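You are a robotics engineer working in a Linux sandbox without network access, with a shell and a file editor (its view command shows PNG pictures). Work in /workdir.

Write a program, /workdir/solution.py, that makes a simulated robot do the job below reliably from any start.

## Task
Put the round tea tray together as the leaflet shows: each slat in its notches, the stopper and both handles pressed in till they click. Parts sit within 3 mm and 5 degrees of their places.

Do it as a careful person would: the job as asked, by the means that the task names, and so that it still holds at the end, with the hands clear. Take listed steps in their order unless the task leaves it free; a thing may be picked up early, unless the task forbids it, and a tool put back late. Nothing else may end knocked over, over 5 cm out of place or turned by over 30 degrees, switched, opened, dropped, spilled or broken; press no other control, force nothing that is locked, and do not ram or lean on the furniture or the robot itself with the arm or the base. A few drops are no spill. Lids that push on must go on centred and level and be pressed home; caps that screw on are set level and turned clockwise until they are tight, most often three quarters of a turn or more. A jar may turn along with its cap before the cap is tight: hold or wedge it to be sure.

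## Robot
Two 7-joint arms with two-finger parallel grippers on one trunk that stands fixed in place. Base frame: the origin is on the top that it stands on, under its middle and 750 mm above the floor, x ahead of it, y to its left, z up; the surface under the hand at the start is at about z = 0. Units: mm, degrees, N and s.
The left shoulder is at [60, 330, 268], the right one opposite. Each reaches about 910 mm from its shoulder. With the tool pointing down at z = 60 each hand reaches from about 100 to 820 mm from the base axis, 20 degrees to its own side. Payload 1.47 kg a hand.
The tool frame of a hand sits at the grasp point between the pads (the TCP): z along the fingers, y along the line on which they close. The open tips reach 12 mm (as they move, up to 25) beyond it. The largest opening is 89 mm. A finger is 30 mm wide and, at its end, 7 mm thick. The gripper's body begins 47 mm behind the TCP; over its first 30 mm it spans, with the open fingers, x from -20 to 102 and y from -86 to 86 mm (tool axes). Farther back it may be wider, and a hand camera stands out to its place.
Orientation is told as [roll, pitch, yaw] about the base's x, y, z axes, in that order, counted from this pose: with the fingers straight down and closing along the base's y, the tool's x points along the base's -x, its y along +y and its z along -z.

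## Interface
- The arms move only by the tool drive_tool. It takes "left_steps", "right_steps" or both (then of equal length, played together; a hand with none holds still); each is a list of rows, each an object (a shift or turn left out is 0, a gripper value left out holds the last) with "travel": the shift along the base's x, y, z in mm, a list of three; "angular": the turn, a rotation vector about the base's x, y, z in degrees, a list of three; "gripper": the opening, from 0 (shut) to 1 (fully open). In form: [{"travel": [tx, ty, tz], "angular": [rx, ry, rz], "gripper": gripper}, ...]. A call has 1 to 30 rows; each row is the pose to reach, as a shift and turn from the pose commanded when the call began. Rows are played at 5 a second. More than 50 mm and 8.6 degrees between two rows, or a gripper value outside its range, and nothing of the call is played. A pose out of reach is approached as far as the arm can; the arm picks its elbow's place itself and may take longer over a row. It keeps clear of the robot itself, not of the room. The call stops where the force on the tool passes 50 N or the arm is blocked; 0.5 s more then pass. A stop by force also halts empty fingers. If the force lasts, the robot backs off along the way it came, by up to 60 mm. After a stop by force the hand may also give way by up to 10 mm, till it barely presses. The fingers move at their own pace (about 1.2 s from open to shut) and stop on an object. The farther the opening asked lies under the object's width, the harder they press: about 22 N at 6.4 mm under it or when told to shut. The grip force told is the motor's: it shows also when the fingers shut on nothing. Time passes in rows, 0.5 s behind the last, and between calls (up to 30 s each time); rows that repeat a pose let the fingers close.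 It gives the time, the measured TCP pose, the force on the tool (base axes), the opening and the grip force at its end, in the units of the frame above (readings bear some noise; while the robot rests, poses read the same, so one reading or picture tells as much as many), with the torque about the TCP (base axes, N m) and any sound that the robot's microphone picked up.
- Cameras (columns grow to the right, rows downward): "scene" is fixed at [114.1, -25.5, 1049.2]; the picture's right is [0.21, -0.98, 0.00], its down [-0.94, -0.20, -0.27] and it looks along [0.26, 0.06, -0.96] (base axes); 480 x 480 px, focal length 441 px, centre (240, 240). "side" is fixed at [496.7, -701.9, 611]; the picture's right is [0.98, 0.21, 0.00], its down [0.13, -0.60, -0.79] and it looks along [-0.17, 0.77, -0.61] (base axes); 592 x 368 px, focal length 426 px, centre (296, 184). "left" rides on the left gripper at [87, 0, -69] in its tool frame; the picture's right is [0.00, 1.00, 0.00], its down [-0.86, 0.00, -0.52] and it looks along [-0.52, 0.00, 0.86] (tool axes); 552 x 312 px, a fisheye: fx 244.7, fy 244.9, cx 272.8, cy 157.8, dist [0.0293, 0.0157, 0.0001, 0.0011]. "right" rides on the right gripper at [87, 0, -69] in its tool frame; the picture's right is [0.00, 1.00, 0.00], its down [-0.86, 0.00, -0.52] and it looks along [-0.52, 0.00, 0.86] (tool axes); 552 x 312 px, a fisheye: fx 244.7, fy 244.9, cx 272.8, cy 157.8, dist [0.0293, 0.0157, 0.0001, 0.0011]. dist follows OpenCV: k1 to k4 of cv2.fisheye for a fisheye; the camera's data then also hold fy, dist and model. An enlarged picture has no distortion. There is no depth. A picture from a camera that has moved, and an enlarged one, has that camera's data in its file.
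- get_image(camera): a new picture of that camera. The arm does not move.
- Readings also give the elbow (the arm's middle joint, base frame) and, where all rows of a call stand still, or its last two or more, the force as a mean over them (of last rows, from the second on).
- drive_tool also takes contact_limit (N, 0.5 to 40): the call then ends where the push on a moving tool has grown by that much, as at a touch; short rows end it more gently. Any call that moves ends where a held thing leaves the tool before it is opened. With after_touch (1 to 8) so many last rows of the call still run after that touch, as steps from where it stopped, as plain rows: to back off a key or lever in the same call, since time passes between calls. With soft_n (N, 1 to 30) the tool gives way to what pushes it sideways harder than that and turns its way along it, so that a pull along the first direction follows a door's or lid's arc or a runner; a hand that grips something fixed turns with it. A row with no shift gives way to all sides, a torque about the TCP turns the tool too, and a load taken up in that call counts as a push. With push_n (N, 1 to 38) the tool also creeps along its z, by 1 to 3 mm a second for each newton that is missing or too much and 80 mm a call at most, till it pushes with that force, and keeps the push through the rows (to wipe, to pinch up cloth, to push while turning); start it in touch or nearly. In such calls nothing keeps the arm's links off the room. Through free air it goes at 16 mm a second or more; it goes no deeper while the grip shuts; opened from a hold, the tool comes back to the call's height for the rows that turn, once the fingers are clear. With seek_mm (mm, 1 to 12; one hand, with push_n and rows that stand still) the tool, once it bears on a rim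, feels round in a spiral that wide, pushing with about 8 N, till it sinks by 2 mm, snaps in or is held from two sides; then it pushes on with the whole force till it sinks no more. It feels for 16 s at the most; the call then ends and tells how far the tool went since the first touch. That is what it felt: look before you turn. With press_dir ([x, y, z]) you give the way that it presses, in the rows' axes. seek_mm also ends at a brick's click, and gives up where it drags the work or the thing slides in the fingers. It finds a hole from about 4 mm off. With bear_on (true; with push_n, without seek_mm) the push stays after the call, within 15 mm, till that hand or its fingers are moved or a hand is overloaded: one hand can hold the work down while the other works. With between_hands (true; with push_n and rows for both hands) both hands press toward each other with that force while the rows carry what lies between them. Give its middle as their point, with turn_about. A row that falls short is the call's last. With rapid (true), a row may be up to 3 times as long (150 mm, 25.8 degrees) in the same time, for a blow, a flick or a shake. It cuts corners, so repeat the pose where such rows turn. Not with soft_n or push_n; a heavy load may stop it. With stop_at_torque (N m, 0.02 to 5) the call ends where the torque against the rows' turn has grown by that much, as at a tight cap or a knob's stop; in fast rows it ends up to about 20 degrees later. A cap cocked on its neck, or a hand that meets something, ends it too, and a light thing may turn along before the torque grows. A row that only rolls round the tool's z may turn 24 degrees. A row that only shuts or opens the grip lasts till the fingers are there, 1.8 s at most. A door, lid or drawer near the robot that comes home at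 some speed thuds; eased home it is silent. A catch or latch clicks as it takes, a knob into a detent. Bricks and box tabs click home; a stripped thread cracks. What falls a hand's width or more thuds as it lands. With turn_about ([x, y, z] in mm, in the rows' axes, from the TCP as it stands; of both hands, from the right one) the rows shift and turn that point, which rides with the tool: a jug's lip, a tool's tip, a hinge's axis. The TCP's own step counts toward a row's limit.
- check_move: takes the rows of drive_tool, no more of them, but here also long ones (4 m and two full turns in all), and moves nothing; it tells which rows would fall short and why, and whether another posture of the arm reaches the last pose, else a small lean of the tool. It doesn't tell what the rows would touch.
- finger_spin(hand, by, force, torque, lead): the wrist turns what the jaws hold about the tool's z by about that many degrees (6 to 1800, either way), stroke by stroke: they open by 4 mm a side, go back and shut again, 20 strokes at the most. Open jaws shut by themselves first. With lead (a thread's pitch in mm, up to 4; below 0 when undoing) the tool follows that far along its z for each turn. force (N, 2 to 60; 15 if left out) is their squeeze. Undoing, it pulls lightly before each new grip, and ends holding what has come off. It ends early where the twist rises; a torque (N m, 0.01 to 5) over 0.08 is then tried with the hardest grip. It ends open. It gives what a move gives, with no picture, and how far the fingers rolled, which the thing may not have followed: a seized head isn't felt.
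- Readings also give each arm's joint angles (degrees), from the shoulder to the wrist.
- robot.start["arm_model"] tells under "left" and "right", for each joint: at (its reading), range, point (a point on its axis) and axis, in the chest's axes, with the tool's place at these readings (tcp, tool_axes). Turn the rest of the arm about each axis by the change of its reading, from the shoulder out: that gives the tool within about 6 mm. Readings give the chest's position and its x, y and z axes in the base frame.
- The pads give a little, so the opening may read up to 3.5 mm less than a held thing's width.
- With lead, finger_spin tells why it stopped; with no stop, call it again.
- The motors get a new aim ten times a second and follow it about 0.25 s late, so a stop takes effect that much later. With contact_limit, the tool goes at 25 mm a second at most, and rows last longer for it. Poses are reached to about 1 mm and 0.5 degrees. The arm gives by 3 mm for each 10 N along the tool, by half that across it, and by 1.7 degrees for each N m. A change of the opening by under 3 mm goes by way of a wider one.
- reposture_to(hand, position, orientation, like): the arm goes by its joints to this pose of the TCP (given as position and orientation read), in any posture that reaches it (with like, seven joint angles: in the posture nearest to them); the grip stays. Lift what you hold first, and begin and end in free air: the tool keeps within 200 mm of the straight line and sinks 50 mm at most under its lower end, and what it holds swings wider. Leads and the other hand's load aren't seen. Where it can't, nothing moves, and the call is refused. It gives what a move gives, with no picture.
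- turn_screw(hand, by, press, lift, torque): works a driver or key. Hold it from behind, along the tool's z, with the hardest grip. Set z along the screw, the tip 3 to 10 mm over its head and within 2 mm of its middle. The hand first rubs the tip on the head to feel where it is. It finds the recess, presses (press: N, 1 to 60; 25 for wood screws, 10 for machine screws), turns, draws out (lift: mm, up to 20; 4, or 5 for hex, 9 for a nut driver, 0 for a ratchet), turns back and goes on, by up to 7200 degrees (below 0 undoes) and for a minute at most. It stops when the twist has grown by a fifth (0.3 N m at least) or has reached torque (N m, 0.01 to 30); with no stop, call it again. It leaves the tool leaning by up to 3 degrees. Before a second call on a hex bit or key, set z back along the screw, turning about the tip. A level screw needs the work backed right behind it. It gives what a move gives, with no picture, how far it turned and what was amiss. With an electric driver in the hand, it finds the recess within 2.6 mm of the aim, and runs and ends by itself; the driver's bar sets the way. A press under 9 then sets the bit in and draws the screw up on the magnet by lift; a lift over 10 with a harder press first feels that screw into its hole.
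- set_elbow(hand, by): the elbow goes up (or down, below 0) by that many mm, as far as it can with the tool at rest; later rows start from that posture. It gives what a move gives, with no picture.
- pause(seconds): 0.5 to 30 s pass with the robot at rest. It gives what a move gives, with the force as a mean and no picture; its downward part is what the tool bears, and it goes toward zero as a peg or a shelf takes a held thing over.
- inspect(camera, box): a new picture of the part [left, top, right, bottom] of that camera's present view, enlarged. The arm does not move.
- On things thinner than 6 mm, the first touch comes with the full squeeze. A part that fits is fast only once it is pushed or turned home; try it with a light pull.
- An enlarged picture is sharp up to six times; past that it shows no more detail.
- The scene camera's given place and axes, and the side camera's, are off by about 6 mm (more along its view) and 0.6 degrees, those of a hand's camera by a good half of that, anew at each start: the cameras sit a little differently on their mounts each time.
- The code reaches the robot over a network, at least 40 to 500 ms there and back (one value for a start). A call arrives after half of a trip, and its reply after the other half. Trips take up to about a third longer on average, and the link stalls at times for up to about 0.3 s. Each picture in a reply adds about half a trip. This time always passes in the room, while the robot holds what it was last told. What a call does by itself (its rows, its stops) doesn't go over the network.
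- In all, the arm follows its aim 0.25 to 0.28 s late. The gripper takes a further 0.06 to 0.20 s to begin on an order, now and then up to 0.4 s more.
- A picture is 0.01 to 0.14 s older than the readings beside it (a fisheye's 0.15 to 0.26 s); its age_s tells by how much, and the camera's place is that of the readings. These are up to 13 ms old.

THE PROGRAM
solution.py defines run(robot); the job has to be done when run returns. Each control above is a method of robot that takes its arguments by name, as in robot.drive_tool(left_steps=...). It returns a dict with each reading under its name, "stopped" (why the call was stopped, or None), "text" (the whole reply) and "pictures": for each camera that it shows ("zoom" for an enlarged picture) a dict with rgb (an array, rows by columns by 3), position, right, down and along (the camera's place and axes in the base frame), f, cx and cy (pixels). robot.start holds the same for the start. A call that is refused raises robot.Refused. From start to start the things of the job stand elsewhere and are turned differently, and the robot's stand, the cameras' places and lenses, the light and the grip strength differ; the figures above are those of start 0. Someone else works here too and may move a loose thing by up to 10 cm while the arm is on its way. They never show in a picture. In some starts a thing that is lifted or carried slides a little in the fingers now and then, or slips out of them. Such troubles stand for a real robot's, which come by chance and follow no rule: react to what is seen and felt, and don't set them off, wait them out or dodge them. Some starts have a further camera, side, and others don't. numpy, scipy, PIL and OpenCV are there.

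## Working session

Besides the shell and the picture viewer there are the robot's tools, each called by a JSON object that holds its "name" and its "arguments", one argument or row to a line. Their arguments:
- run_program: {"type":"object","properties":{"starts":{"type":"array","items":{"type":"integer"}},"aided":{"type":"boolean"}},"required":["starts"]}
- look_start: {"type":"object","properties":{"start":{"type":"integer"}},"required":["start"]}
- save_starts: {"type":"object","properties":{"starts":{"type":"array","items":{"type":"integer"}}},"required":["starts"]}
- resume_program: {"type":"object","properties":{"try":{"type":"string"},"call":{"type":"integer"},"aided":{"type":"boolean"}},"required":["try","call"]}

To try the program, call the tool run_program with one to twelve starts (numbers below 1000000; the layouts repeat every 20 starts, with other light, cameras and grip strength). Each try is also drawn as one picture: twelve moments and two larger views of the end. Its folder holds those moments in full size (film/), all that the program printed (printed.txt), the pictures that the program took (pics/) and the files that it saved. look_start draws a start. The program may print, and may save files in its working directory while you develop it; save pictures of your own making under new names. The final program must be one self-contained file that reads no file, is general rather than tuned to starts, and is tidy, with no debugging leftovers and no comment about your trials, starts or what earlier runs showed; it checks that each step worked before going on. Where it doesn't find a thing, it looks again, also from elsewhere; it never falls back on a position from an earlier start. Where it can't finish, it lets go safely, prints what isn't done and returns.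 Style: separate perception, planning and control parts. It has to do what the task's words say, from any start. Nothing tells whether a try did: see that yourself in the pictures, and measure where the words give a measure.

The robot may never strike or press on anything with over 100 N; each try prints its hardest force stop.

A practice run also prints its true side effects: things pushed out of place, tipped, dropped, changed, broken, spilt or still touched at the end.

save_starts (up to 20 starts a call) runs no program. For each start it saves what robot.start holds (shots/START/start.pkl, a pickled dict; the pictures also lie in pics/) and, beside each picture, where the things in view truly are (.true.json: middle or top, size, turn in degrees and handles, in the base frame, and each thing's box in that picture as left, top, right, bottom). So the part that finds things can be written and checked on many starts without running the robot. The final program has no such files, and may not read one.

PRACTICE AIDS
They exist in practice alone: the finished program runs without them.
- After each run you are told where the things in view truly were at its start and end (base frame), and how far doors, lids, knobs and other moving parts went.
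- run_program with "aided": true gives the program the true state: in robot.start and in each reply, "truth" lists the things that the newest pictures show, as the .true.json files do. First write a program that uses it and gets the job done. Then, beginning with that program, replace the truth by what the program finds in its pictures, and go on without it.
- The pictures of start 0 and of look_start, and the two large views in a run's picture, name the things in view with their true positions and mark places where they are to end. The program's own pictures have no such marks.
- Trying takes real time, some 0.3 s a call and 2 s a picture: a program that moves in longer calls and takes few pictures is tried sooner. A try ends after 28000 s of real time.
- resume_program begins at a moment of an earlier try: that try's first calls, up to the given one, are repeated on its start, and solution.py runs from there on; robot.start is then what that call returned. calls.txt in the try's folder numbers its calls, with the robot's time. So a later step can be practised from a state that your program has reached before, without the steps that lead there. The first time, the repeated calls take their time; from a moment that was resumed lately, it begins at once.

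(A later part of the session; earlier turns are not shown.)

{"name": "run_program", "arguments": {
  "starts": [941,942,943,944,947,949,951,953,955,956,957,959],
  "aided": true
}}

```text
start 941: the program ran to its end; ended at 850 s after 535 calls; force stops 0; side effects: none; picture: runs/036_start941/film.png
truly, at the start (base frame, mm): longest dark slat middle [317.0, 230.0, 20.0], turned 0.0 degrees; long pale slat middle [439.0, 324.0, 7.0], turned 1.0 degrees; long pale slat middle [317.0, 288.0, 20.0], turned 0.0 degrees; short dark slat middle [317.0, 201.0, 20.0], turned 0.0 degrees; short dark slat middle [319.0, 164.0, 20.0], turned 7.0 degrees; short pale slat middle [276.0, 383.0, 17.0], turned -15.0 degrees; short pale slat middle [553.0, 203.0, 7.0], turned 70.0 degrees; notched bearer middle [416.0, -227.0, 12.0], turned 90.0 degrees; notched bearer middle [302.0, -206.0, 20.0], turned 0.0 degrees; brass handle middle [342.0, -248.0, 31.0], turned -90.0 degrees; brass handle middle [196.0, -355.0, 22.0], turned -132.0 degrees; red drain stopper middle [167.0, -209.0, 9.0], turned 61.0 degrees; kettle lid middle [506.0, -172.0, 207.0], turned to 80.0 degrees (shut 0.0, open 80.0); kettle lid button middle [502.0, -195.0, 148.0], slid to -0.0 (shut 0.0, open 3.0); electric kettle middle [511.0, -140.0, 74.0], turned -99.0 degrees; stoneware cup middle [469.0, -13.0, 35.0], turned 111.0 degrees
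truly, at the end (base frame, mm): longest dark slat middle [302.0, -1.0, 35.0], turned -90.0 degrees; long pale slat middle [325.0, -1.0, 35.0], turned -90.0 degrees; long pale slat middle [279.0, 0.0, 35.0], turned -90.0 degrees; short dark slat middle [348.0, -1.0, 35.0], turned -90.0 degrees; short dark slat middle [256.0, -1.0, 35.0], turned -90.0 degrees; short pale slat middle [233.0, -1.0, 35.0], turned -90.0 degrees; short pale slat middle [371.0, 0.0, 35.0], turned -90.0 degrees; notched bearer middle [302.0, 26.0, 22.0], turned 180.0 degrees; notched bearer middle [302.0, -26.0, 22.0], turned 0.0 degrees; brass handle middle [301.0, -106.0, 55.0], turned -90.0 degrees; brass handle middle [302.0, 106.0, 55.0], turned -90.0 degrees; red drain stopper middle [302.0, 0.0, 15.0], turned -45.0 degrees; kettle lid middle [506.0, -172.0, 207.0], turned to 80.0 degrees (shut 0.0, open 80.0); kettle lid button middle [502.0, -195.0, 148.0], slid to -0.0 (shut 0.0, open 3.0); mobile phone middle [293.0, 407.0, 5.0], turned -77.0 degrees; bearer board middle [302.0, -232.0, 9.0], turned -90.0 degrees
truly, parts that move: kettle lid turns from 0 (shut) to 80 (open) degrees: 80 at the start, 80 to 80 on the way, 80 at the end; kettle lid button slides from 0 (shut) to 3 (open) mm: -0 at the start, -0 to -0 on the way, -0 at the end; earbud case lid turns from 0 (shut) to 100 (open) degrees: -0 at the start, -0 to -0 on the way, -0 at the end; kettle switch turns from 0 (shut) to 14 (open) degrees: 0 at the start, 0 to 0 on the way, 0 at the end
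inject 2 lift
bearer: it slipped out of the fingers
inject 4 transit
long pale slat: it slipped out of the fingers
inject 5 over
long pale slat: it slipped out of the fingers
inject pop False
The tray is put together.
leant: 0 calls 534 real 1431 cpu 78

start 942: the program ran to its end; ended at 1251 s after 717 calls; force stops 0; side effects: none; picture: runs/036_start942/film.png
truly, at the start (base frame, mm): longest dark slat middle [317.0, 230.0, 20.0], turned 0.0 degrees; long pale slat middle [403.0, 174.0, 18.0], turned -172.0 degrees; long pale slat middle [317.0, 288.0, 20.0], turned 0.0 degrees; short dark slat middle [315.0, 396.0, 17.0], turned 146.0 degrees; short dark slat middle [317.0, 259.0, 20.0], turned 0.0 degrees; short pale slat middle [513.0, 323.0, 7.0], turned -4.0 degrees; short pale slat middle [561.0, 205.0, 7.0], turned 116.0 degrees; notched bearer middle [312.0, -163.0, 20.0], turned -6.0 degrees; notched bearer middle [309.0, -199.0, 20.0], turned -6.0 degrees; brass handle middle [209.0, -243.0, 11.0], turned -167.0 degrees; brass handle middle [343.0, -294.0, 14.0], turned -33.0 degrees; red drain stopper middle [257.0, -298.0, 19.0], turned -82.0 degrees; kettle lid middle [506.0, -172.0, 207.0], turned to 80.0 degrees (shut 0.0, open 80.0); stoneware cup middle [568.0, -13.0, 35.0], turned -23.0 degrees; kettle lid button middle [502.0, -195.0, 148.0], slid to -0.0 (shut 0.0, open 3.0); stoneware cup middle [468.0, -13.0, 35.0], turned 111.0 degrees
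truly, at the end (base frame, mm): longest dark slat middle [302.0, -1.0, 35.0], turned -90.0 degrees; long pale slat middle [279.0, 0.0, 35.0], turned 91.0 degrees; long pale slat middle [325.0, 0.0, 35.0], turned -90.0 degrees; short dark slat middle [256.0, -1.0, 35.0], turned 91.0 degrees; short dark slat middle [348.0, -2.0, 35.0], turned -90.0 degrees; short pale slat middle [371.0, 0.0, 35.0], turned -90.0 degrees; short pale slat middle [233.0, -1.0, 35.0], turned -89.0 degrees; notched bearer middle [302.0, 26.0, 22.0], turned 0.0 degrees; notched bearer middle [302.0, -27.0, 22.0], turned 0.0 degrees; brass handle middle [302.0, -106.0, 55.0], turned -90.0 degrees; brass handle middle [302.0, 106.0, 55.0], turned -90.0 degrees; red drain stopper middle [302.0, 0.0, 15.0], turned 100.0 degrees; kettle lid middle [506.0, -172.0, 207.0], turned to 80.0 degrees (shut 0.0, open 80.0); kettle lid button middle [502.0, -195.0, 148.0], slid to -0.0 (shut 0.0, open 3.0); mobile phone middle [285.0, 400.0, 5.0], turned -102.0 degrees; bearer board middle [306.0, -225.0, 9.0], turned -96.0 degrees
truly, parts that move: kettle lid turns from 0 (shut) to 80 (open) degrees: 80 at the start, 80 to 80 on the way, 80 at the end; kettle lid button slides from 0 (shut) to 3 (open) mm: -0 at the start, -0 to -0 on the way, -0 at the end; earbud case lid turns from 0 (shut) to 100 (open) degrees: -0 at the start, -0 to -0 on the way, -0 at the end; kettle switch turns from 0 (shut) to 14 (open) degrees: 0 at the start, 0 to 0 on the way, 0 at the end
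inject 6 over
short dark slat: it slipped out of the fingers
inject 7 over
short dark slat: it slipped out of the fingers
short dark slat: it was not found
inject 8 transit
short pale slat: it slipped out of the fingers
short pale slat: it lay too close to something to be gripped
short pale slat: it cannot be fitted from this grip
handle: the fingers met something on the way down
handle: it cannot be fitted from this grip
inject pop False
The tray is put together.
leant: 0 calls 717 real 1998 cpu 121

start 943: the program ran to its end; ended at 1430 s after 806 calls; force stops 0; side effects: none; picture: runs/036_start943/film.png
truly, at the start (base frame, mm): longest dark slat middle [484.0, 262.0, 7.0], turned 87.0 degrees; long pale slat middle [267.0, 172.0, 20.0], turned 0.0 degrees; long pale slat middle [226.0, 319.0, 13.0], turned 13.0 degrees; short dark slat middle [267.0, 201.0, 20.0], turned 0.0 degrees; short dark slat middle [267.0, 259.0, 20.0], turned 0.0 degrees; short pale slat middle [417.0, 191.0, 18.0], turned -148.0 degrees; short pale slat middle [403.0, 296.0, 15.0], turned 179.0 degrees; notched bearer middle [258.0, -164.0, 20.0], turned 1.0 degrees; notched bearer middle [259.0, -200.0, 20.0], turned 1.0 degrees; brass handle middle [300.0, -241.0, 31.0], turned -89.0 degrees; brass handle middle [318.0, -272.0, 30.0], turned -87.0 degrees; red drain stopper middle [151.0, -248.0, 11.0], turned -159.0 degrees; kettle lid middle [456.0, -172.0, 207.0], turned to 80.0 degrees (shut 0.0, open 80.0); kettle lid button middle [452.0, -195.0, 148.0], slid to -0.0 (shut 0.0, open 3.0); stoneware cup middle [418.0, -13.0, 35.0], turned 111.0 degrees; electric kettle middle [461.0, -140.0, 74.0], turned -99.0 degrees
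truly, at the end (base frame, mm): longest dark slat middle [253.0, -1.0, 35.0], turned 90.0 degrees; long pale slat middle [275.0, -1.0, 35.0], turned -90.0 degrees; long pale slat middle [230.0, 1.0, 35.0], turned -90.0 degrees; short dark slat middle [298.0, -1.0, 35.0], turned -90.0 degrees; short dark slat middle [207.0, -1.0, 35.0], turned -90.0 degrees; short pale slat middle [322.0, 1.0, 35.0], turned 90.0 degrees; short pale slat middle [184.0, 1.0, 35.0], turned 90.0 degrees; notched bearer middle [253.0, 26.0, 22.0], turned 0.0 degrees; notched bearer middle [252.0, -26.0, 22.0], turned 0.0 degrees; brass handle middle [252.0, 106.0, 55.0], turned -90.0 degrees; brass handle middle [252.0, -106.0, 55.0], turned -89.0 degrees; red drain stopper middle [252.0, 0.0, 15.0], turned 15.0 degrees; kettle lid middle [456.0, -172.0, 207.0], turned to 80.0 degrees (shut 0.0, open 80.0); kettle lid button middle [452.0, -195.0, 148.0], slid to -0.0 (shut 0.0, open 3.0); mobile phone middle [263.0, 379.0, 5.0], turned -84.0 degrees; earbud case lid middle [382.0, 446.0, 20.0], turned to -0.0 degrees (shut 0.0, open 100.0)
truly, parts that move: kettle lid turns from 0 (shut) to 80 (open) degrees: 80 at the start, 80 to 80 on the way, 80 at the end; kettle lid button slides from 0 (shut) to 3 (open) mm: -0 at the start, -0 to -0 on the way, -0 at the end; earbud case lid turns from 0 (shut) to 100 (open) degrees: -0 at the start, -0 to -0 on the way, -0 at the end; kettle switch turns from 0 (shut) to 14 (open) degrees: 0 at the start, 0 to 0 on the way, 0 at the end
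stopper: it lay too close to something to be gripped
stopper: it lay too close to something to be gripped
stopper: it cannot be fitted from this grip
stopper: it sits otherwise in the fingers than planned
inject 1 transit
bearer: it slipped out of the fingers
bearer: it slipped out of the fingers
bearer: the fingers met something on the way down
inject 5 transit
long pale slat: it slipped out of the fingers
inject 7 lift
short dark slat: it slipped out of the fingers
handle: it was not made out in the fingers
inject pop False
The tray is put together.
leant: 0 calls 806 real 2256 cpu 140

start 944: the program ran to its end; ended at 1111 s after 638 calls; force stops 0; side effects: none; picture: runs/036_start944/film.png
truly, at the start (base frame, mm): longest dark slat middle [268.0, 240.0, 20.0], turned -1.0 degrees; long pale slat middle [253.0, 136.0, 7.0], turned -178.0 degrees; long pale slat middle [375.0, 282.0, 19.0], turned 3.0 degrees; short dark slat middle [317.0, 201.0, 20.0], turned 0.0 degrees; short dark slat middle [256.0, 379.0, 17.0], turned 29.0 degrees; short pale slat middle [558.0, 206.0, 7.0], turned -50.0 degrees; short pale slat middle [459.0, 227.0, 15.0], turned -176.0 degrees; notched bearer middle [281.0, -163.0, 20.0], turned 3.0 degrees; notched bearer middle [283.0, -199.0, 20.0], turned 3.0 degrees; brass handle middle [517.0, -306.0, 22.0], turned 130.0 degrees; brass handle middle [205.0, -362.0, 22.0], turned 37.0 degrees; red drain stopper middle [281.0, -304.0, 19.0], turned -80.0 degrees; kettle lid middle [506.0, -172.0, 207.0], turned to 80.0 degrees (shut 0.0, open 80.0); bottle cap middle [700.0, 473.0, 174.0], turned -52.0 degrees; kettle lid button middle [502.0, -195.0, 148.0], slid to -0.0 (shut 0.0, open 3.0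); earbud case lid middle [432.0, 446.0, 20.0], turned to -0.0 degrees (shut 0.0, open 100.0)
truly, at the end (base frame, mm): longest dark slat middle [303.0, -1.0, 35.0], turned -90.0 degrees; long pale slat middle [280.0, 0.0, 35.0], turned 90.0 degrees; long pale slat middle [326.0, 0.0, 35.0], turned -90.0 degrees; short dark slat middle [349.0, 0.0, 35.0], turned -91.0 degrees; short dark slat middle [257.0, -1.0, 35.0], turned -91.0 degrees; short pale slat middle [232.0, 16.0, 34.0], turned -100.0 degrees; short pale slat middle [372.0, -1.0, 35.0], turned 90.0 degrees; notched bearer middle [303.0, -26.0, 22.0], turned 0.0 degrees; notched bearer middle [303.0, 26.0, 22.0], turned 0.0 degrees; brass handle middle [517.0, -306.0, 22.0], turned 130.0 degrees; brass handle middle [205.0, -362.0, 22.0], turned 37.0 degrees; red drain stopper middle [302.0, 0.0, 15.0], turned -18.0 degrees; kettle lid middle [506.0, -172.0, 207.0], turned to 80.0 degrees (shut 0.0, open 80.0); kettle lid button middle [502.0, -195.0, 148.0], slid to -0.0 (shut 0.0, open 3.0); mobile phone middle [291.0, 403.0, 5.0], turned -84.0 degrees; bearer board middle [285.0, -225.0, 9.0], turned -86.0 degrees
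truly, parts that move: kettle lid turns from 0 (shut) to 80 (open) degrees: 80 at the start, 80 to 80 on the way, 80 at the end; kettle lid button slides from 0 (shut) to 3 (open) mm: -0 at the start, -0 to -0 on the way, -0 at the end; earbud case lid turns from 0 (shut) to 100 (open) degrees: -0 at the start, -0 to -0 on the way, -0 at the end; kettle switch turns from 0 (shut) to 14 (open) degrees: 0 at the start, 0 to 0 on the way, 0 at the end
inject 4 lift
long pale slat: it slipped out of the fingers
long pale slat: the fingers met something on the way down
inject 5 lift
long pale slat: it slipped out of the fingers
inject 9 over
short pale slat: it slipped out of the fingers
short pale slat: the fingers met something on the way down
short pale slat: it lay too close to something to be gripped
short pale slat: it has moved
short pale slat: it has moved
short pale slat: it has moved
short pale slat: it has moved
short pale slat: it has moved
short pale slat: it has moved
short pale slat: it has moved
short pale slat: it has moved
short pale slat: it has moved
short pale slat: the fingers did not close on it as they should
short pale slat: it slipped out of the fingers
short pale slat: it has moved
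short pale slat: it has moved
Not fitted: short pale slat, handle, handle
leant: 0 calls 638 real 1740 cpu 112

start 947: the program ran to its end; ended at 1229 s after 667 calls; force stops 0; side effects: none; picture: runs/036_start947/film.png
truly, at the start (base frame, mm): longest dark slat middle [317.0, 330.0, 20.0], turned 0.0 degrees; long pale slat middle [183.0, 312.0, 7.0], turned -97.0 degrees; long pale slat middle [317.0, 388.0, 20.0], turned 0.0 degrees; short dark slat middle [210.0, 448.0, 7.0], turned -2.0 degrees; short dark slat middle [317.0, 359.0, 20.0], turned 0.0 degrees; short pale slat middle [494.0, 362.0, 19.0], turned -157.0 degrees; short pale slat middle [519.0, 300.0, 15.0], turned -172.0 degrees; notched bearer middle [250.0, -41.0, 12.0], turned -1.0 degrees; notched bearer middle [317.0, -118.0, 20.0], turned 4.0 degrees; brass handle middle [222.0, -205.0, 9.0], turned -148.0 degrees; brass handle middle [391.0, -194.0, 30.0], turned 97.0 degrees; red drain stopper middle [305.0, -194.0, 19.0], turned -53.0 degrees; kettle lid middle [506.0, -72.0, 207.0], turned to 80.0 degrees (shut 0.0, open 80.0); kettle lid button middle [502.0, -95.0, 148.0], slid to -0.0 (shut 0.0, open 3.0); electric kettle middle [511.0, -40.0, 74.0], turned -99.0 degrees; stoneware cup middle [469.0, 87.0, 35.0], turned 111.0 degrees
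truly, at the end (base frame, mm): longest dark slat middle [301.0, 99.0, 35.0], turned -92.0 degrees; long pale slat middle [324.0, 100.0, 35.0], turned 88.0 degrees; long pale slat middle [279.0, 98.0, 35.0], turned 89.0 degrees; short dark slat middle [347.0, 99.0, 35.0], turned 89.0 degrees; short dark slat middle [256.0, 99.0, 35.0], turned -91.0 degrees; short pale slat middle [233.0, 100.0, 35.0], turned 89.0 degrees; short pale slat middle [371.0, 100.0, 35.0], turned 89.0 degrees; notched bearer middle [302.0, 125.0, 22.0], turned 0.0 degrees; notched bearer middle [301.0, 73.0, 22.0], turned 0.0 degrees; brass handle middle [302.0, 205.0, 55.0], turned -90.0 degrees; brass handle middle [302.0, -7.0, 55.0], turned 91.0 degrees; red drain stopper middle [302.0, 99.0, 15.0], turned -22.0 degrees; slat board middle [362.0, 330.0, 7.0], turned -90.0 degrees; cleaning cloth middle [395.0, -361.0, 5.0]; kettle lid middle [506.0, -72.0, 207.0], turned to 80.0 degrees (shut 0.0, open 80.0); kettle lid button middle [502.0, -95.0, 148.0], slid to -0.0 (shut 0.0, open 3.0)
truly, parts that move: kettle lid turns from 0 (shut) to 80 (open) degrees: 80 at the start, 80 to 80 on the way, 80 at the end; kettle lid button slides from 0 (shut) to 3 (open) mm: -0 at the start, -0 to -0 on the way, -0 at the end; kettle switch turns from 0 (shut) to 14 (open) degrees: 0 at the start, 0 to 0 on the way, 0 at the end; earbud case lid turns from 0 (shut) to 100 (open) degrees: -0 at the start, -0 to -0 on the way, -0 at the end
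inject 2 lift
bearer: it slipped out of the fingers
inject 5 lift
long pale slat: it slipped out of the fingers
long pale slat: it lay too close to something to be gripped
short pale slat: it met something above its place
inject pop False
inject 11 over
handle: it slipped out of the fingers
The tray is put together.
leant: 0 calls 667 real 1938 cpu 110

start 949: the program ran to its end; ended at 1304 s after 752 calls; force stops 0; side effects: none; picture: runs/036_start949/film.png
truly, at the start (base frame, mm): longest dark slat middle [316.0, 185.0, 20.0], turned -1.0 degrees; long pale slat middle [315.0, 127.0, 20.0], turned -1.0 degrees; long pale slat middle [229.0, 290.0, 19.0], turned 141.0 degrees; short dark slat middle [316.0, 156.0, 20.0], turned -1.0 degrees; short dark slat middle [316.0, 214.0, 20.0], turned -1.0 degrees; short pale slat middle [343.0, 373.0, 13.0], turned 11.0 degrees; short pale slat middle [566.0, 171.0, 7.0], turned 123.0 degrees; notched bearer middle [287.0, -301.0, 20.0], turned 94.0 degrees; notched bearer middle [201.0, -345.0, 12.0], turned -77.0 degrees; brass handle middle [389.0, -327.0, 30.0], turned -170.0 degrees; brass handle middle [512.0, -332.0, 22.0], turned 5.0 degrees; red drain stopper middle [385.0, -256.0, 19.0], turned 6.0 degrees; kettle lid middle [506.0, -222.0, 207.0], turned to 80.0 degrees (shut 0.0, open 80.0); kettle lid button middle [502.0, -245.0, 148.0], slid to -0.0 (shut 0.0, open 3.0); slat board middle [361.0, 184.0, 7.0], turned -91.0 degrees; stoneware cup middle [469.0, 25.0, 35.0], turned 44.0 degrees
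truly, at the end (base frame, mm): longest dark slat middle [303.0, -50.0, 35.0], turned -89.0 degrees; long pale slat middle [280.0, -47.0, 37.0], turned -92.0 degrees; long pale slat middle [326.0, -51.0, 35.0], turned 90.0 degrees; short dark slat middle [349.0, -49.0, 35.0], turned -88.0 degrees; short dark slat middle [257.0, -51.0, 35.0], turned -89.0 degrees; short pale slat middle [234.0, -50.0, 35.0], turned -89.0 degrees; short pale slat middle [372.0, -50.0, 35.0], turned -89.0 degrees; notched bearer middle [303.0, -76.0, 22.0], turned 0.0 degrees; notched bearer middle [303.0, -24.0, 22.0], turned -180.0 degrees; brass handle middle [336.0, -102.0, 46.0], turned -2.0 degrees; brass handle middle [302.0, 56.0, 55.0], turned 90.0 degrees; red drain stopper middle [302.0, -50.0, 15.0], turned -74.0 degrees; kettle lid middle [506.0, -222.0, 207.0], turned to 80.0 degrees (shut 0.0, open 80.0); kettle lid button middle [502.0, -245.0, 148.0], slid to -0.0 (shut 0.0, open 3.0); bearer board middle [299.0, -281.0, 9.0], turned -85.0 degrees; mobile phone middle [229.0, 364.0, 5.0], turned -71.0 degrees
truly, parts that move: kettle lid turns from 0 (shut) to 80 (open) degrees: 80 at the start, 80 to 80 on the way, 80 at the end; kettle lid button slides from 0 (shut) to 3 (open) mm: -0 at the start, -0 to -0 on the way, -0 at the end; kettle switch turns from 0 (shut) to 14 (open) degrees: 0 at the start, 0 to 0 on the way, 0 at the end; earbud case lid turns from 0 (shut) to 100 (open) degrees: -0 at the start, -0 to -0 on the way, -0 at the end
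inject 6 transit
short dark slat: it slipped out of the fingers
inject 10 lift
handle: it slipped out of the fingers
handle: the fingers met something on the way down
handle: it cannot be fitted from this grip
inject pop False
inject 11 transit
handle: it slipped out of the fingers
handle: it was not found
handle: it was not found
handle: it was not found
Not fitted: handle
leant: 0 calls 752 real 2164 cpu 161

start 951: the program ran to its end; ended at 1324 s after 654 calls; force stops 0; side effects: none; picture: runs/036_start951/film.png
truly, at the start (base frame, mm): longest dark slat middle [304.0, 240.0, 20.0], turned -2.0 degrees; long pale slat middle [302.0, 182.0, 20.0], turned -2.0 degrees; long pale slat middle [232.0, 361.0, 17.0], turned 51.0 degrees; short dark slat middle [422.0, 321.0, 13.0], turned 167.0 degrees; short dark slat middle [323.0, 341.0, 17.0], turned -84.0 degrees; short pale slat middle [434.0, 235.0, 20.0], turned -92.0 degrees; short pale slat middle [497.0, 205.0, 15.0], turned -157.0 degrees; notched bearer middle [283.0, -167.0, 20.0], turned -4.0 degrees; notched bearer middle [281.0, -203.0, 20.0], turned -4.0 degrees; brass handle middle [220.0, -391.0, 22.0], turned 80.0 degrees; brass handle middle [450.0, -260.0, 22.0], turned 81.0 degrees; red drain stopper middle [334.0, -342.0, 9.0], turned 1.0 degrees; kettle lid middle [506.0, -172.0, 207.0], turned to 80.0 degrees (shut 0.0, open 80.0); kettle lid button middle [502.0, -195.0, 148.0], slid to -0.0 (shut 0.0, open 3.0); electric kettle middle [511.0, -140.0, 74.0], turned -99.0 degrees; stoneware cup middle [469.0, -13.0, 35.0], turned 111.0 degrees
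truly, at the end (base frame, mm): longest dark slat middle [301.0, 0.0, 35.0], turned -90.0 degrees; long pale slat middle [324.0, 0.0, 35.0], turned -90.0 degrees; long pale slat middle [278.0, 0.0, 35.0], turned -90.0 degrees; short dark slat middle [347.0, 1.0, 35.0], turned 90.0 degrees; short dark slat middle [255.0, 0.0, 35.0], turned -90.0 degrees; short pale slat middle [370.0, 1.0, 35.0], turned -89.0 degrees; short pale slat middle [232.0, 0.0, 35.0], turned -90.0 degrees; notched bearer middle [301.0, -26.0, 22.0], turned 0.0 degrees; notched bearer middle [301.0, 26.0, 22.0], turned 0.0 degrees; brass handle middle [302.0, -106.0, 55.0], turned 90.0 degrees; brass handle middle [302.0, 106.0, 55.0], turned 90.0 degrees; red drain stopper middle [302.0, 0.0, 15.0], turned 27.0 degrees; kettle lid middle [506.0, -172.0, 207.0], turned to 80.0 degrees (shut 0.0, open 80.0); kettle lid button middle [502.0, -195.0, 148.0], slid to -0.0 (shut 0.0, open 3.0); mobile phone middle [305.0, 389.0, 5.0], turned -86.0 degrees; slat board middle [349.0, 238.0, 7.0], turned -92.0 degrees
truly, parts that move: kettle lid turns from 0 (shut) to 80 (open) degrees: 80 at the start, 80 to 80 on the way, 80 at the end; kettle lid button slides from 0 (shut) to 3 (open) mm: -0 at the start, -0 to -0 on the way, -0 at the end; earbud case lid turns from 0 (shut) to 100 (open) degrees: -0 at the start, -0 to -0 on the way, -0 at the end; kettle switch turns from 0 (shut) to 14 (open) degrees: 0 at the start, 0 to 0 on the way, 0 at the end
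inject 2 over
bearer: it slipped out of the fingers
bearer: it has moved
inject 8 transit
short pale slat: it slipped out of the fingers
inject 10 transit
handle: it slipped out of the fingers
inject pop False
The tray is put together.
leant: 0 calls 654 real 2021 cpu 89

start 953: the program ran to its end; ended at 1152 s after 733 calls; force stops 0; side effects: none; picture: runs/036_start953/film.png
truly, at the start (base frame, mm): longest dark slat middle [162.0, 182.0, 15.0], turned 179.0 degrees; long pale slat middle [267.0, 122.0, 20.0], turned 0.0 degrees; long pale slat middle [327.0, 299.0, 7.0], turned -176.0 degrees; short dark slat middle [248.0, 368.0, 17.0], turned 22.0 degrees; short dark slat middle [267.0, 209.0, 20.0], turned 0.0 degrees; short pale slat middle [485.0, 183.0, 7.0], turned 103.0 degrees; short pale slat middle [364.0, 178.0, 15.0], turned -95.0 degrees; notched bearer middle [213.0, -186.0, 9.0], turned -14.0 degrees; notched bearer middle [160.0, -412.0, 17.0], turned 86.0 degrees; brass handle middle [422.0, -336.0, 22.0], turned 9.0 degrees; brass handle middle [328.0, -359.0, 27.0], turned 37.0 degrees; red drain stopper middle [285.0, -285.0, 19.0], turned 121.0 degrees; kettle lid middle [456.0, -222.0, 207.0], turned to 80.0 degrees (shut 0.0, open 80.0); kettle lid button middle [452.0, -245.0, 148.0], slid to -0.0 (shut 0.0, open 3.0); stoneware cup middle [418.0, -63.0, 35.0], turned 111.0 degrees; stoneware cup middle [419.0, 25.0, 35.0], turned 44.0 degrees
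truly, at the end (base frame, mm): longest dark slat middle [253.0, -51.0, 35.0], turned 91.0 degrees; long pale slat middle [231.0, -51.0, 35.0], turned -89.0 degrees; long pale slat middle [276.0, -52.0, 35.0], turned 91.0 degrees; short dark slat middle [208.0, -52.0, 35.0], turned -89.0 degrees; short dark slat middle [299.0, -51.0, 35.0], turned -89.0 degrees; short pale slat middle [184.0, -50.0, 35.0], turned 91.0 degrees; short pale slat middle [322.0, -50.0, 35.0], turned -89.0 degrees; notched bearer middle [253.0, -24.0, 22.0], turned 0.0 degrees; notched bearer middle [254.0, -77.0, 22.0], turned 0.0 degrees; brass handle middle [252.0, 55.0, 55.0], turned 90.0 degrees; brass handle middle [252.0, -157.0, 55.0], turned 90.0 degrees; red drain stopper middle [252.0, -51.0, 15.0], turned -70.0 degrees; kettle lid middle [456.0, -222.0, 207.0], turned to 80.0 degrees (shut 0.0, open 80.0); kettle lid button middle [452.0, -245.0, 148.0], slid to -0.0 (shut 0.0, open 3.0); earbud case lid middle [382.0, 396.0, 20.0], turned to -0.0 degrees (shut 0.0, open 100.0); bearer board middle [252.0, -282.0, 9.0], turned -90.0 degrees
truly, parts that move: kettle lid turns from 0 (shut) to 80 (open) degrees: 80 at the start, 80 to 80 on the way, 80 at the end; kettle lid button slides from 0 (shut) to 3 (open) mm: -0 at the start, -0 to -0 on the way, -0 at the end; earbud case lid turns from 0 (shut) to 100 (open) degrees: -0 at the start, -0 to -0 on the way, -0 at the end; kettle switch turns from 0 (shut) to 14 (open) degrees: 0 at the start, 0 to 0 on the way, 0 at the end
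stopper: it has moved
inject 0 over
stopper: it slipped out of the fingers
inject 6 transit
short dark slat: it slipped out of the fingers
inject pop False
inject 11 transit
handle: it slipped out of the fingers
handle: it cannot be fitted from this grip
handle: the fingers met something on the way down
handle: it cannot be fitted from this grip
The tray is put together.
leant: 0 calls 733 real 1936 cpu 130

start 955: the program ran to its end; ended at 1314 s after 780 calls; force stops 0; side effects: none; picture: runs/036_start955/film.png
truly, at the start (base frame, mm): longest dark slat middle [317.0, 180.0, 20.0], turned 0.0 degrees; long pale slat middle [248.0, 111.0, 18.0], turned 21.0 degrees; long pale slat middle [221.0, 290.0, 13.0], turned 124.0 degrees; short dark slat middle [375.0, 301.0, 18.0], turned -107.0 degrees; short dark slat middle [317.0, 209.0, 20.0], turned 0.0 degrees; short pale slat middle [548.0, 184.0, 7.0], turned 93.0 degrees; short pale slat middle [446.0, 268.0, 14.0], turned 115.0 degrees; notched bearer middle [296.0, -203.0, 20.0], turned -2.0 degrees; notched bearer middle [295.0, -239.0, 20.0], turned -2.0 degrees; brass handle middle [302.0, -279.0, 30.0], turned -73.0 degrees; brass handle middle [184.0, -275.0, 10.0], turned -180.0 degrees; red drain stopper middle [435.0, -321.0, 11.0], turned 117.0 degrees; kettle lid middle [506.0, -222.0, 207.0], turned to 80.0 degrees (shut 0.0, open 80.0); kettle lid button middle [502.0, -245.0, 148.0], slid to -0.0 (shut 0.0, open 3.0); stoneware cup middle [469.0, -63.0, 35.0], turned 111.0 degrees; stoneware cup middle [469.0, 25.0, 35.0], turned 44.0 degrees
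truly, at the end (base frame, mm): longest dark slat middle [303.0, -52.0, 35.0], turned -91.0 degrees; long pale slat middle [326.0, -52.0, 35.0], turned -91.0 degrees; long pale slat middle [280.0, -51.0, 35.0], turned 89.0 degrees; short dark slat middle [349.0, -52.0, 35.0], turned 89.0 degrees; short dark slat middle [257.0, -51.0, 35.0], turned -91.0 degrees; short pale slat middle [372.0, -53.0, 35.0], turned 89.0 degrees; short pale slat middle [234.0, -50.0, 35.0], turned 89.0 degrees; notched bearer middle [303.0, -77.0, 22.0], turned -1.0 degrees; notched bearer middle [303.0, -25.0, 22.0], turned -1.0 degrees; brass handle middle [303.0, 54.0, 55.0], turned -91.0 degrees; brass handle middle [300.0, -158.0, 55.0], turned -91.0 degrees; red drain stopper middle [301.0, -52.0, 15.0], turned 162.0 degrees; kettle lid middle [506.0, -222.0, 207.0], turned to 80.0 degrees (shut 0.0, open 80.0); kettle lid button middle [502.0, -245.0, 148.0], slid to -0.0 (shut 0.0, open 3.0); mobile phone middle [313.0, 329.0, 5.0], turned -84.0 degrees; bearer board middle [295.0, -265.0, 9.0], turned -92.0 degrees
truly, parts that move: kettle lid turns from 0 (shut) to 80 (open) degrees: 80 at the start, 80 to 80 on the way, 80 at the end; kettle lid button slides from 0 (shut) to 3 (open) mm: -0 at the start, -0 to -0 on the way, -0 at the end; earbud case lid turns from 0 (shut) to 100 (open) degrees: -0 at the start, -0 to -0 on the way, -0 at the end; kettle switch turns from 0 (shut) to 14 (open) degrees: 0 at the start, 0 to 0 on the way, 0 at the end
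inject 1 transit
bearer: it slipped out of the fingers
bearer: it slipped out of the fingers
inject 4 transit
long pale slat: it slipped out of the fingers
inject 6 transit
short dark slat: it slipped out of the fingers
inject pop False
handle: it cannot be fitted from this grip
The tray is put together.
leant: 0 calls 780 real 2172 cpu 137

start 956: the program ran to its end; ended at 1574 s after 1001 calls; force stops 0; side effects: none; picture: runs/036_start956/film.png
truly, at the start (base frame, mm): longest dark slat middle [442.0, 249.0, 15.0], turned -10.0 degrees; long pale slat middle [221.0, 227.0, 20.0], turned -11.0 degrees; long pale slat middle [242.0, 403.0, 17.0], turned 110.0 degrees; short dark slat middle [234.0, 271.0, 20.0], turned 172.0 degrees; short dark slat middle [467.0, 207.0, 15.0], turned -177.0 degrees; short pale slat middle [354.0, 377.0, 17.0], turned -99.0 degrees; short pale slat middle [444.0, 320.0, 15.0], turned -42.0 degrees; notched bearer middle [274.0, -160.0, 20.0], turned 6.0 degrees; notched bearer middle [278.0, -196.0, 20.0], turned 6.0 degrees; brass handle middle [360.0, -291.0, 16.0], turned 96.0 degrees; brass handle middle [455.0, -291.0, 22.0], turned -15.0 degrees; red drain stopper middle [301.0, -345.0, 11.0], turned -5.0 degrees; kettle lid middle [506.0, -172.0, 207.0], turned to 80.0 degrees (shut 0.0, open 80.0); kettle lid button middle [502.0, -195.0, 148.0], slid to -0.0 (shut 0.0, open 3.0); stoneware cup middle [469.0, -13.0, 35.0], turned 111.0 degrees; electric kettle middle [511.0, -140.0, 74.0], turned -99.0 degrees
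truly, at the end (base frame, mm): longest dark slat middle [298.0, 9.0, 40.0], turned -87.0 degrees; long pale slat middle [319.0, -1.0, 43.0], turned -81.0 degrees; long pale slat middle [277.0, 3.0, 40.0], turned 88.0 degrees; short dark slat middle [254.0, -1.0, 35.0], turned 89.0 degrees; short dark slat middle [346.0, -1.0, 35.0], turned 89.0 degrees; short pale slat middle [370.0, -1.0, 35.0], turned 89.0 degrees; short pale slat middle [232.0, -1.0, 35.0], turned -92.0 degrees; notched bearer middle [300.0, -27.0, 22.0], turned 0.0 degrees; notched bearer middle [301.0, 26.0, 22.0], turned 0.0 degrees; brass handle middle [302.0, -61.0, 44.0], turned -69.0 degrees; brass handle middle [301.0, 106.0, 55.0], turned 90.0 degrees; red drain stopper middle [301.0, 0.0, 15.0], turned 55.0 degrees; kettle lid middle [506.0, -172.0, 207.0], turned to 80.0 degrees (shut 0.0, open 80.0); kettle lid button middle [502.0, -195.0, 148.0], slid to -0.0 (shut 0.0, open 3.0); slat board middle [321.0, 263.0, 7.0], turned -97.0 degrees; mobile phone middle [292.0, 418.0, 5.0], turned -91.0 degrees
truly, parts that move: kettle lid turns from 0 (shut) to 80 (open) degrees: 80 at the start, 80 to 80 on the way, 80 at the end; kettle lid button slides from 0 (shut) to 3 (open) mm: -0 at the start, -0 to -0 on the way, -0 at the end; earbud case lid turns from 0 (shut) to 100 (open) degrees: -0 at the start, -0 to -0 on the way, -0 at the end; kettle switch turns from 0 (shut) to 14 (open) degrees: 0 at the start, 0 to 0 on the way, 0 at the end
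inject 9 over
short pale slat: it slipped out of the fingers
inject 10 transit
handle: it slipped out of the fingers
handle: it lay too close to something to be gripped
handle: it lay too close to something to be gripped
inject pop False
inject 11 transit
handle: it slipped out of the fingers
handle: the fingers met something on the way down
handle: it lay too close to something to be gripped
handle: it has moved
handle: it was not found
handle: it was not found
handle: it lay too close to something to be gripped
handle: it was not found
Not fitted: handle
leant: 0 calls 1000 real 2629 cpu 235

start 957: the program ran to its end; ended at 1333 s after 758 calls; force stops 0; side effects: none; picture: runs/036_start957/film.png
truly, at the start (base frame, mm): longest dark slat middle [317.0, 180.0, 20.0], turned 0.0 degrees; long pale slat middle [265.0, 65.0, 7.0], turned -6.0 degrees; long pale slat middle [317.0, 238.0, 20.0], turned 0.0 degrees; short dark slat middle [543.0, 243.0, 7.0], turned -103.0 degrees; short dark slat middle [317.0, 209.0, 20.0], turned 0.0 degrees; short pale slat middle [379.0, 300.0, 12.0], turned 120.0 degrees; short pale slat middle [302.0, 300.0, 17.0], turned -71.0 degrees; notched bearer middle [302.0, -220.0, 20.0], turned 0.0 degrees; notched bearer middle [332.0, -194.0, 12.0], turned 177.0 degrees; brass handle middle [236.0, -291.0, 30.0], turned 88.0 degrees; brass handle middle [420.0, -337.0, 10.0], turned 124.0 degrees; red drain stopper middle [219.0, -408.0, 11.0], turned 79.0 degrees; kettle lid middle [506.0, -222.0, 207.0], turned to 80.0 degrees (shut 0.0, open 80.0); kettle lid button middle [502.0, -245.0, 148.0], slid to -0.0 (shut 0.0, open 3.0); bottle cap middle [700.0, 423.0, 174.0], turned -52.0 degrees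; stoneware cup middle [468.0, -63.0, 35.0], turned 111.0 degrees
truly, at the end (base frame, mm): longest dark slat middle [303.0, -50.0, 35.0], turned -91.0 degrees; long pale slat middle [279.0, -50.0, 35.0], turned -90.0 degrees; long pale slat middle [325.0, -50.0, 35.0], turned -90.0 degrees; short dark slat middle [349.0, -49.0, 35.0], turned 90.0 degrees; short dark slat middle [257.0, -50.0, 35.0], turned -90.0 degrees; short pale slat middle [372.0, -50.0, 35.0], turned 89.0 degrees; short pale slat middle [234.0, -50.0, 35.0], turned -90.0 degrees; notched bearer middle [303.0, -24.0, 22.0], turned 0.0 degrees; notched bearer middle [303.0, -76.0, 22.0], turned 0.0 degrees; brass handle middle [301.0, -156.0, 55.0], turned 91.0 degrees; brass handle middle [301.0, 56.0, 55.0], turned 90.0 degrees; red drain stopper middle [301.0, -50.0, 15.0], turned -34.0 degrees; kettle lid middle [506.0, -222.0, 207.0], turned to 80.0 degrees (shut 0.0, open 80.0); kettle lid button middle [502.0, -245.0, 148.0], slid to -0.0 (shut 0.0, open 3.0); mobile phone middle [280.0, 332.0, 5.0], turned -89.0 degrees; bearer board middle [302.0, -282.0, 9.0], turned -90.0 degrees
truly, parts that move: kettle lid turns from 0 (shut) to 80 (open) degrees: 80 at the start, 80 to 80 on the way, 80 at the end; kettle lid button slides from 0 (shut) to 3 (open) mm: -0 at the start, -0 to -0 on the way, -0 at the end; earbud case lid turns from 0 (shut) to 100 (open) degrees: -0 at the start, -0 to -0 on the way, -0 at the end; kettle switch turns from 0 (shut) to 14 (open) degrees: 0 at the start, 0 to 0 on the way, 0 at the end
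inject 1 transit
bearer: it slipped out of the fingers
inject 2 transit
bearer: it slipped out of the fingers
bearer: it met something above its place
inject 5 over
long pale slat: it slipped out of the fingers
short dark slat: it did not go in
handle: the fingers met something on the way down
inject pop False
The tray is put together.
leant: 0 calls 758 real 2173 cpu 113

start 959: the program ran to its end; ended at 1072 s after 615 calls; force stops 0; side effects: none; picture: runs/036_start959/film.png
truly, at the start (base frame, mm): longest dark slat middle [319.0, 229.0, 20.0], turned 0.0 degrees; long pale slat middle [319.0, 171.0, 20.0], turned 0.0 degrees; long pale slat middle [396.0, 300.0, 19.0], turned 5.0 degrees; short dark slat middle [319.0, 200.0, 20.0], turned 0.0 degrees; short dark slat middle [232.0, 322.0, 16.0], turned 94.0 degrees; short pale slat middle [325.0, 378.0, 17.0], turned 26.0 degrees; short pale slat middle [544.0, 215.0, 11.0], turned 134.0 degrees; notched bearer middle [290.0, -240.0, 20.0], turned -93.0 degrees; notched bearer middle [278.0, -136.0, 12.0], turned 179.0 degrees; brass handle middle [233.0, -245.0, 30.0], turned -135.0 degrees; brass handle middle [396.0, -333.0, 10.0], turned 66.0 degrees; red drain stopper middle [258.0, -191.0, 18.0], turned 113.0 degrees; kettle lid middle [506.0, -172.0, 207.0], turned to 80.0 degrees (shut 0.0, open 80.0); kettle lid button middle [502.0, -195.0, 148.0], slid to -0.0 (shut 0.0, open 3.0); stoneware cup middle [468.0, -13.0, 35.0], turned 111.0 degrees; electric kettle middle [511.0, -140.0, 74.0], turned -99.0 degrees
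truly, at the end (base frame, mm): longest dark slat middle [300.0, 0.0, 35.0], turned -90.0 degrees; long pale slat middle [278.0, 0.0, 35.0], turned -90.0 degrees; long pale slat middle [324.0, 1.0, 35.0], turned -90.0 degrees; short dark slat middle [255.0, 1.0, 35.0], turned -90.0 degrees; short dark slat middle [346.0, 0.0, 35.0], turned 90.0 degrees; short pale slat middle [370.0, 0.0, 35.0], turned -90.0 degrees; short pale slat middle [232.0, 0.0, 35.0], turned -90.0 degrees; notched bearer middle [301.0, 26.0, 22.0], turned 180.0 degrees; notched bearer middle [301.0, -26.0, 22.0], turned 180.0 degrees; brass handle middle [302.0, -106.0, 55.0], turned -89.0 degrees; brass handle middle [302.0, 106.0, 55.0], turned 90.0 degrees; red drain stopper middle [302.0, 0.0, 15.0], turned -62.0 degrees; kettle lid middle [506.0, -172.0, 207.0], turned to 80.0 degrees (shut 0.0, open 80.0); kettle lid button middle [502.0, -195.0, 148.0], slid to -0.0 (shut 0.0, open 3.0); mobile phone middle [305.0, 403.0, 5.0], turned -63.0 degrees; bearer board middle [301.0, -233.0, 9.0], turned -90.0 degrees
truly, parts that move: kettle lid turns from 0 (shut) to 80 (open) degrees: 80 at the start, 80 to 80 on the way, 80 at the end; kettle lid button slides from 0 (shut) to 3 (open) mm: -0 at the start, -0 to -0 on the way, -0 at the end; earbud case lid turns from 0 (shut) to 100 (open) degrees: -0 at the start, -0 to -0 on the way, -0 at the end; kettle switch turns from 0 (shut) to 14 (open) degrees: 0 at the start, 0 to 0 on the way, 0 at the end
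inject 0 over
stopper: it slipped out of the fingers
inject 3 lift
longest dark slat: it slipped out of the fingers
inject 7 transit
short dark slat: it slipped out of the fingers
inject pop False
The tray is put together.
leant: 0 calls 615 real 1732 cpu 87
```

```bash
cd /workdir; ls; cp -r src src_036; wc -l src/*; cat b.sh; ls runs | tail -15
```

```text
__pycache__
b.sh
build.sh
build_x.sh
dev
f.sh
fits.pkl
lg.sh
log.txt
mont.py
old
pics
runs
shots
solution.py
src
src_023
src_026
src_028
src_032
src_034
start0
truths.py
    21 src/00_head.py
   140 src/10_geometry.py
   227 src/20_shapes.py
   513 src/30_perception.py
   333 src/40_planning.py
   408 src/45_bench.py
   210 src/50_control.py
   659 src/60_job.py
  2511 total
#!/bin/bash
cd /workdir; ./build.sh src/00_head.py src/10_geometry.py src/20_shapes.py src/30_perception.py src/40_planning.py src/45_bench.py src/50_control.py src/60_job.py "$@"
035_start758
035_start759
035_start763
036_start941
036_start942
036_start943
036_start944
036_start947
036_start949
036_start951
036_start953
036_start955
036_start956
036_start957
036_start959
```

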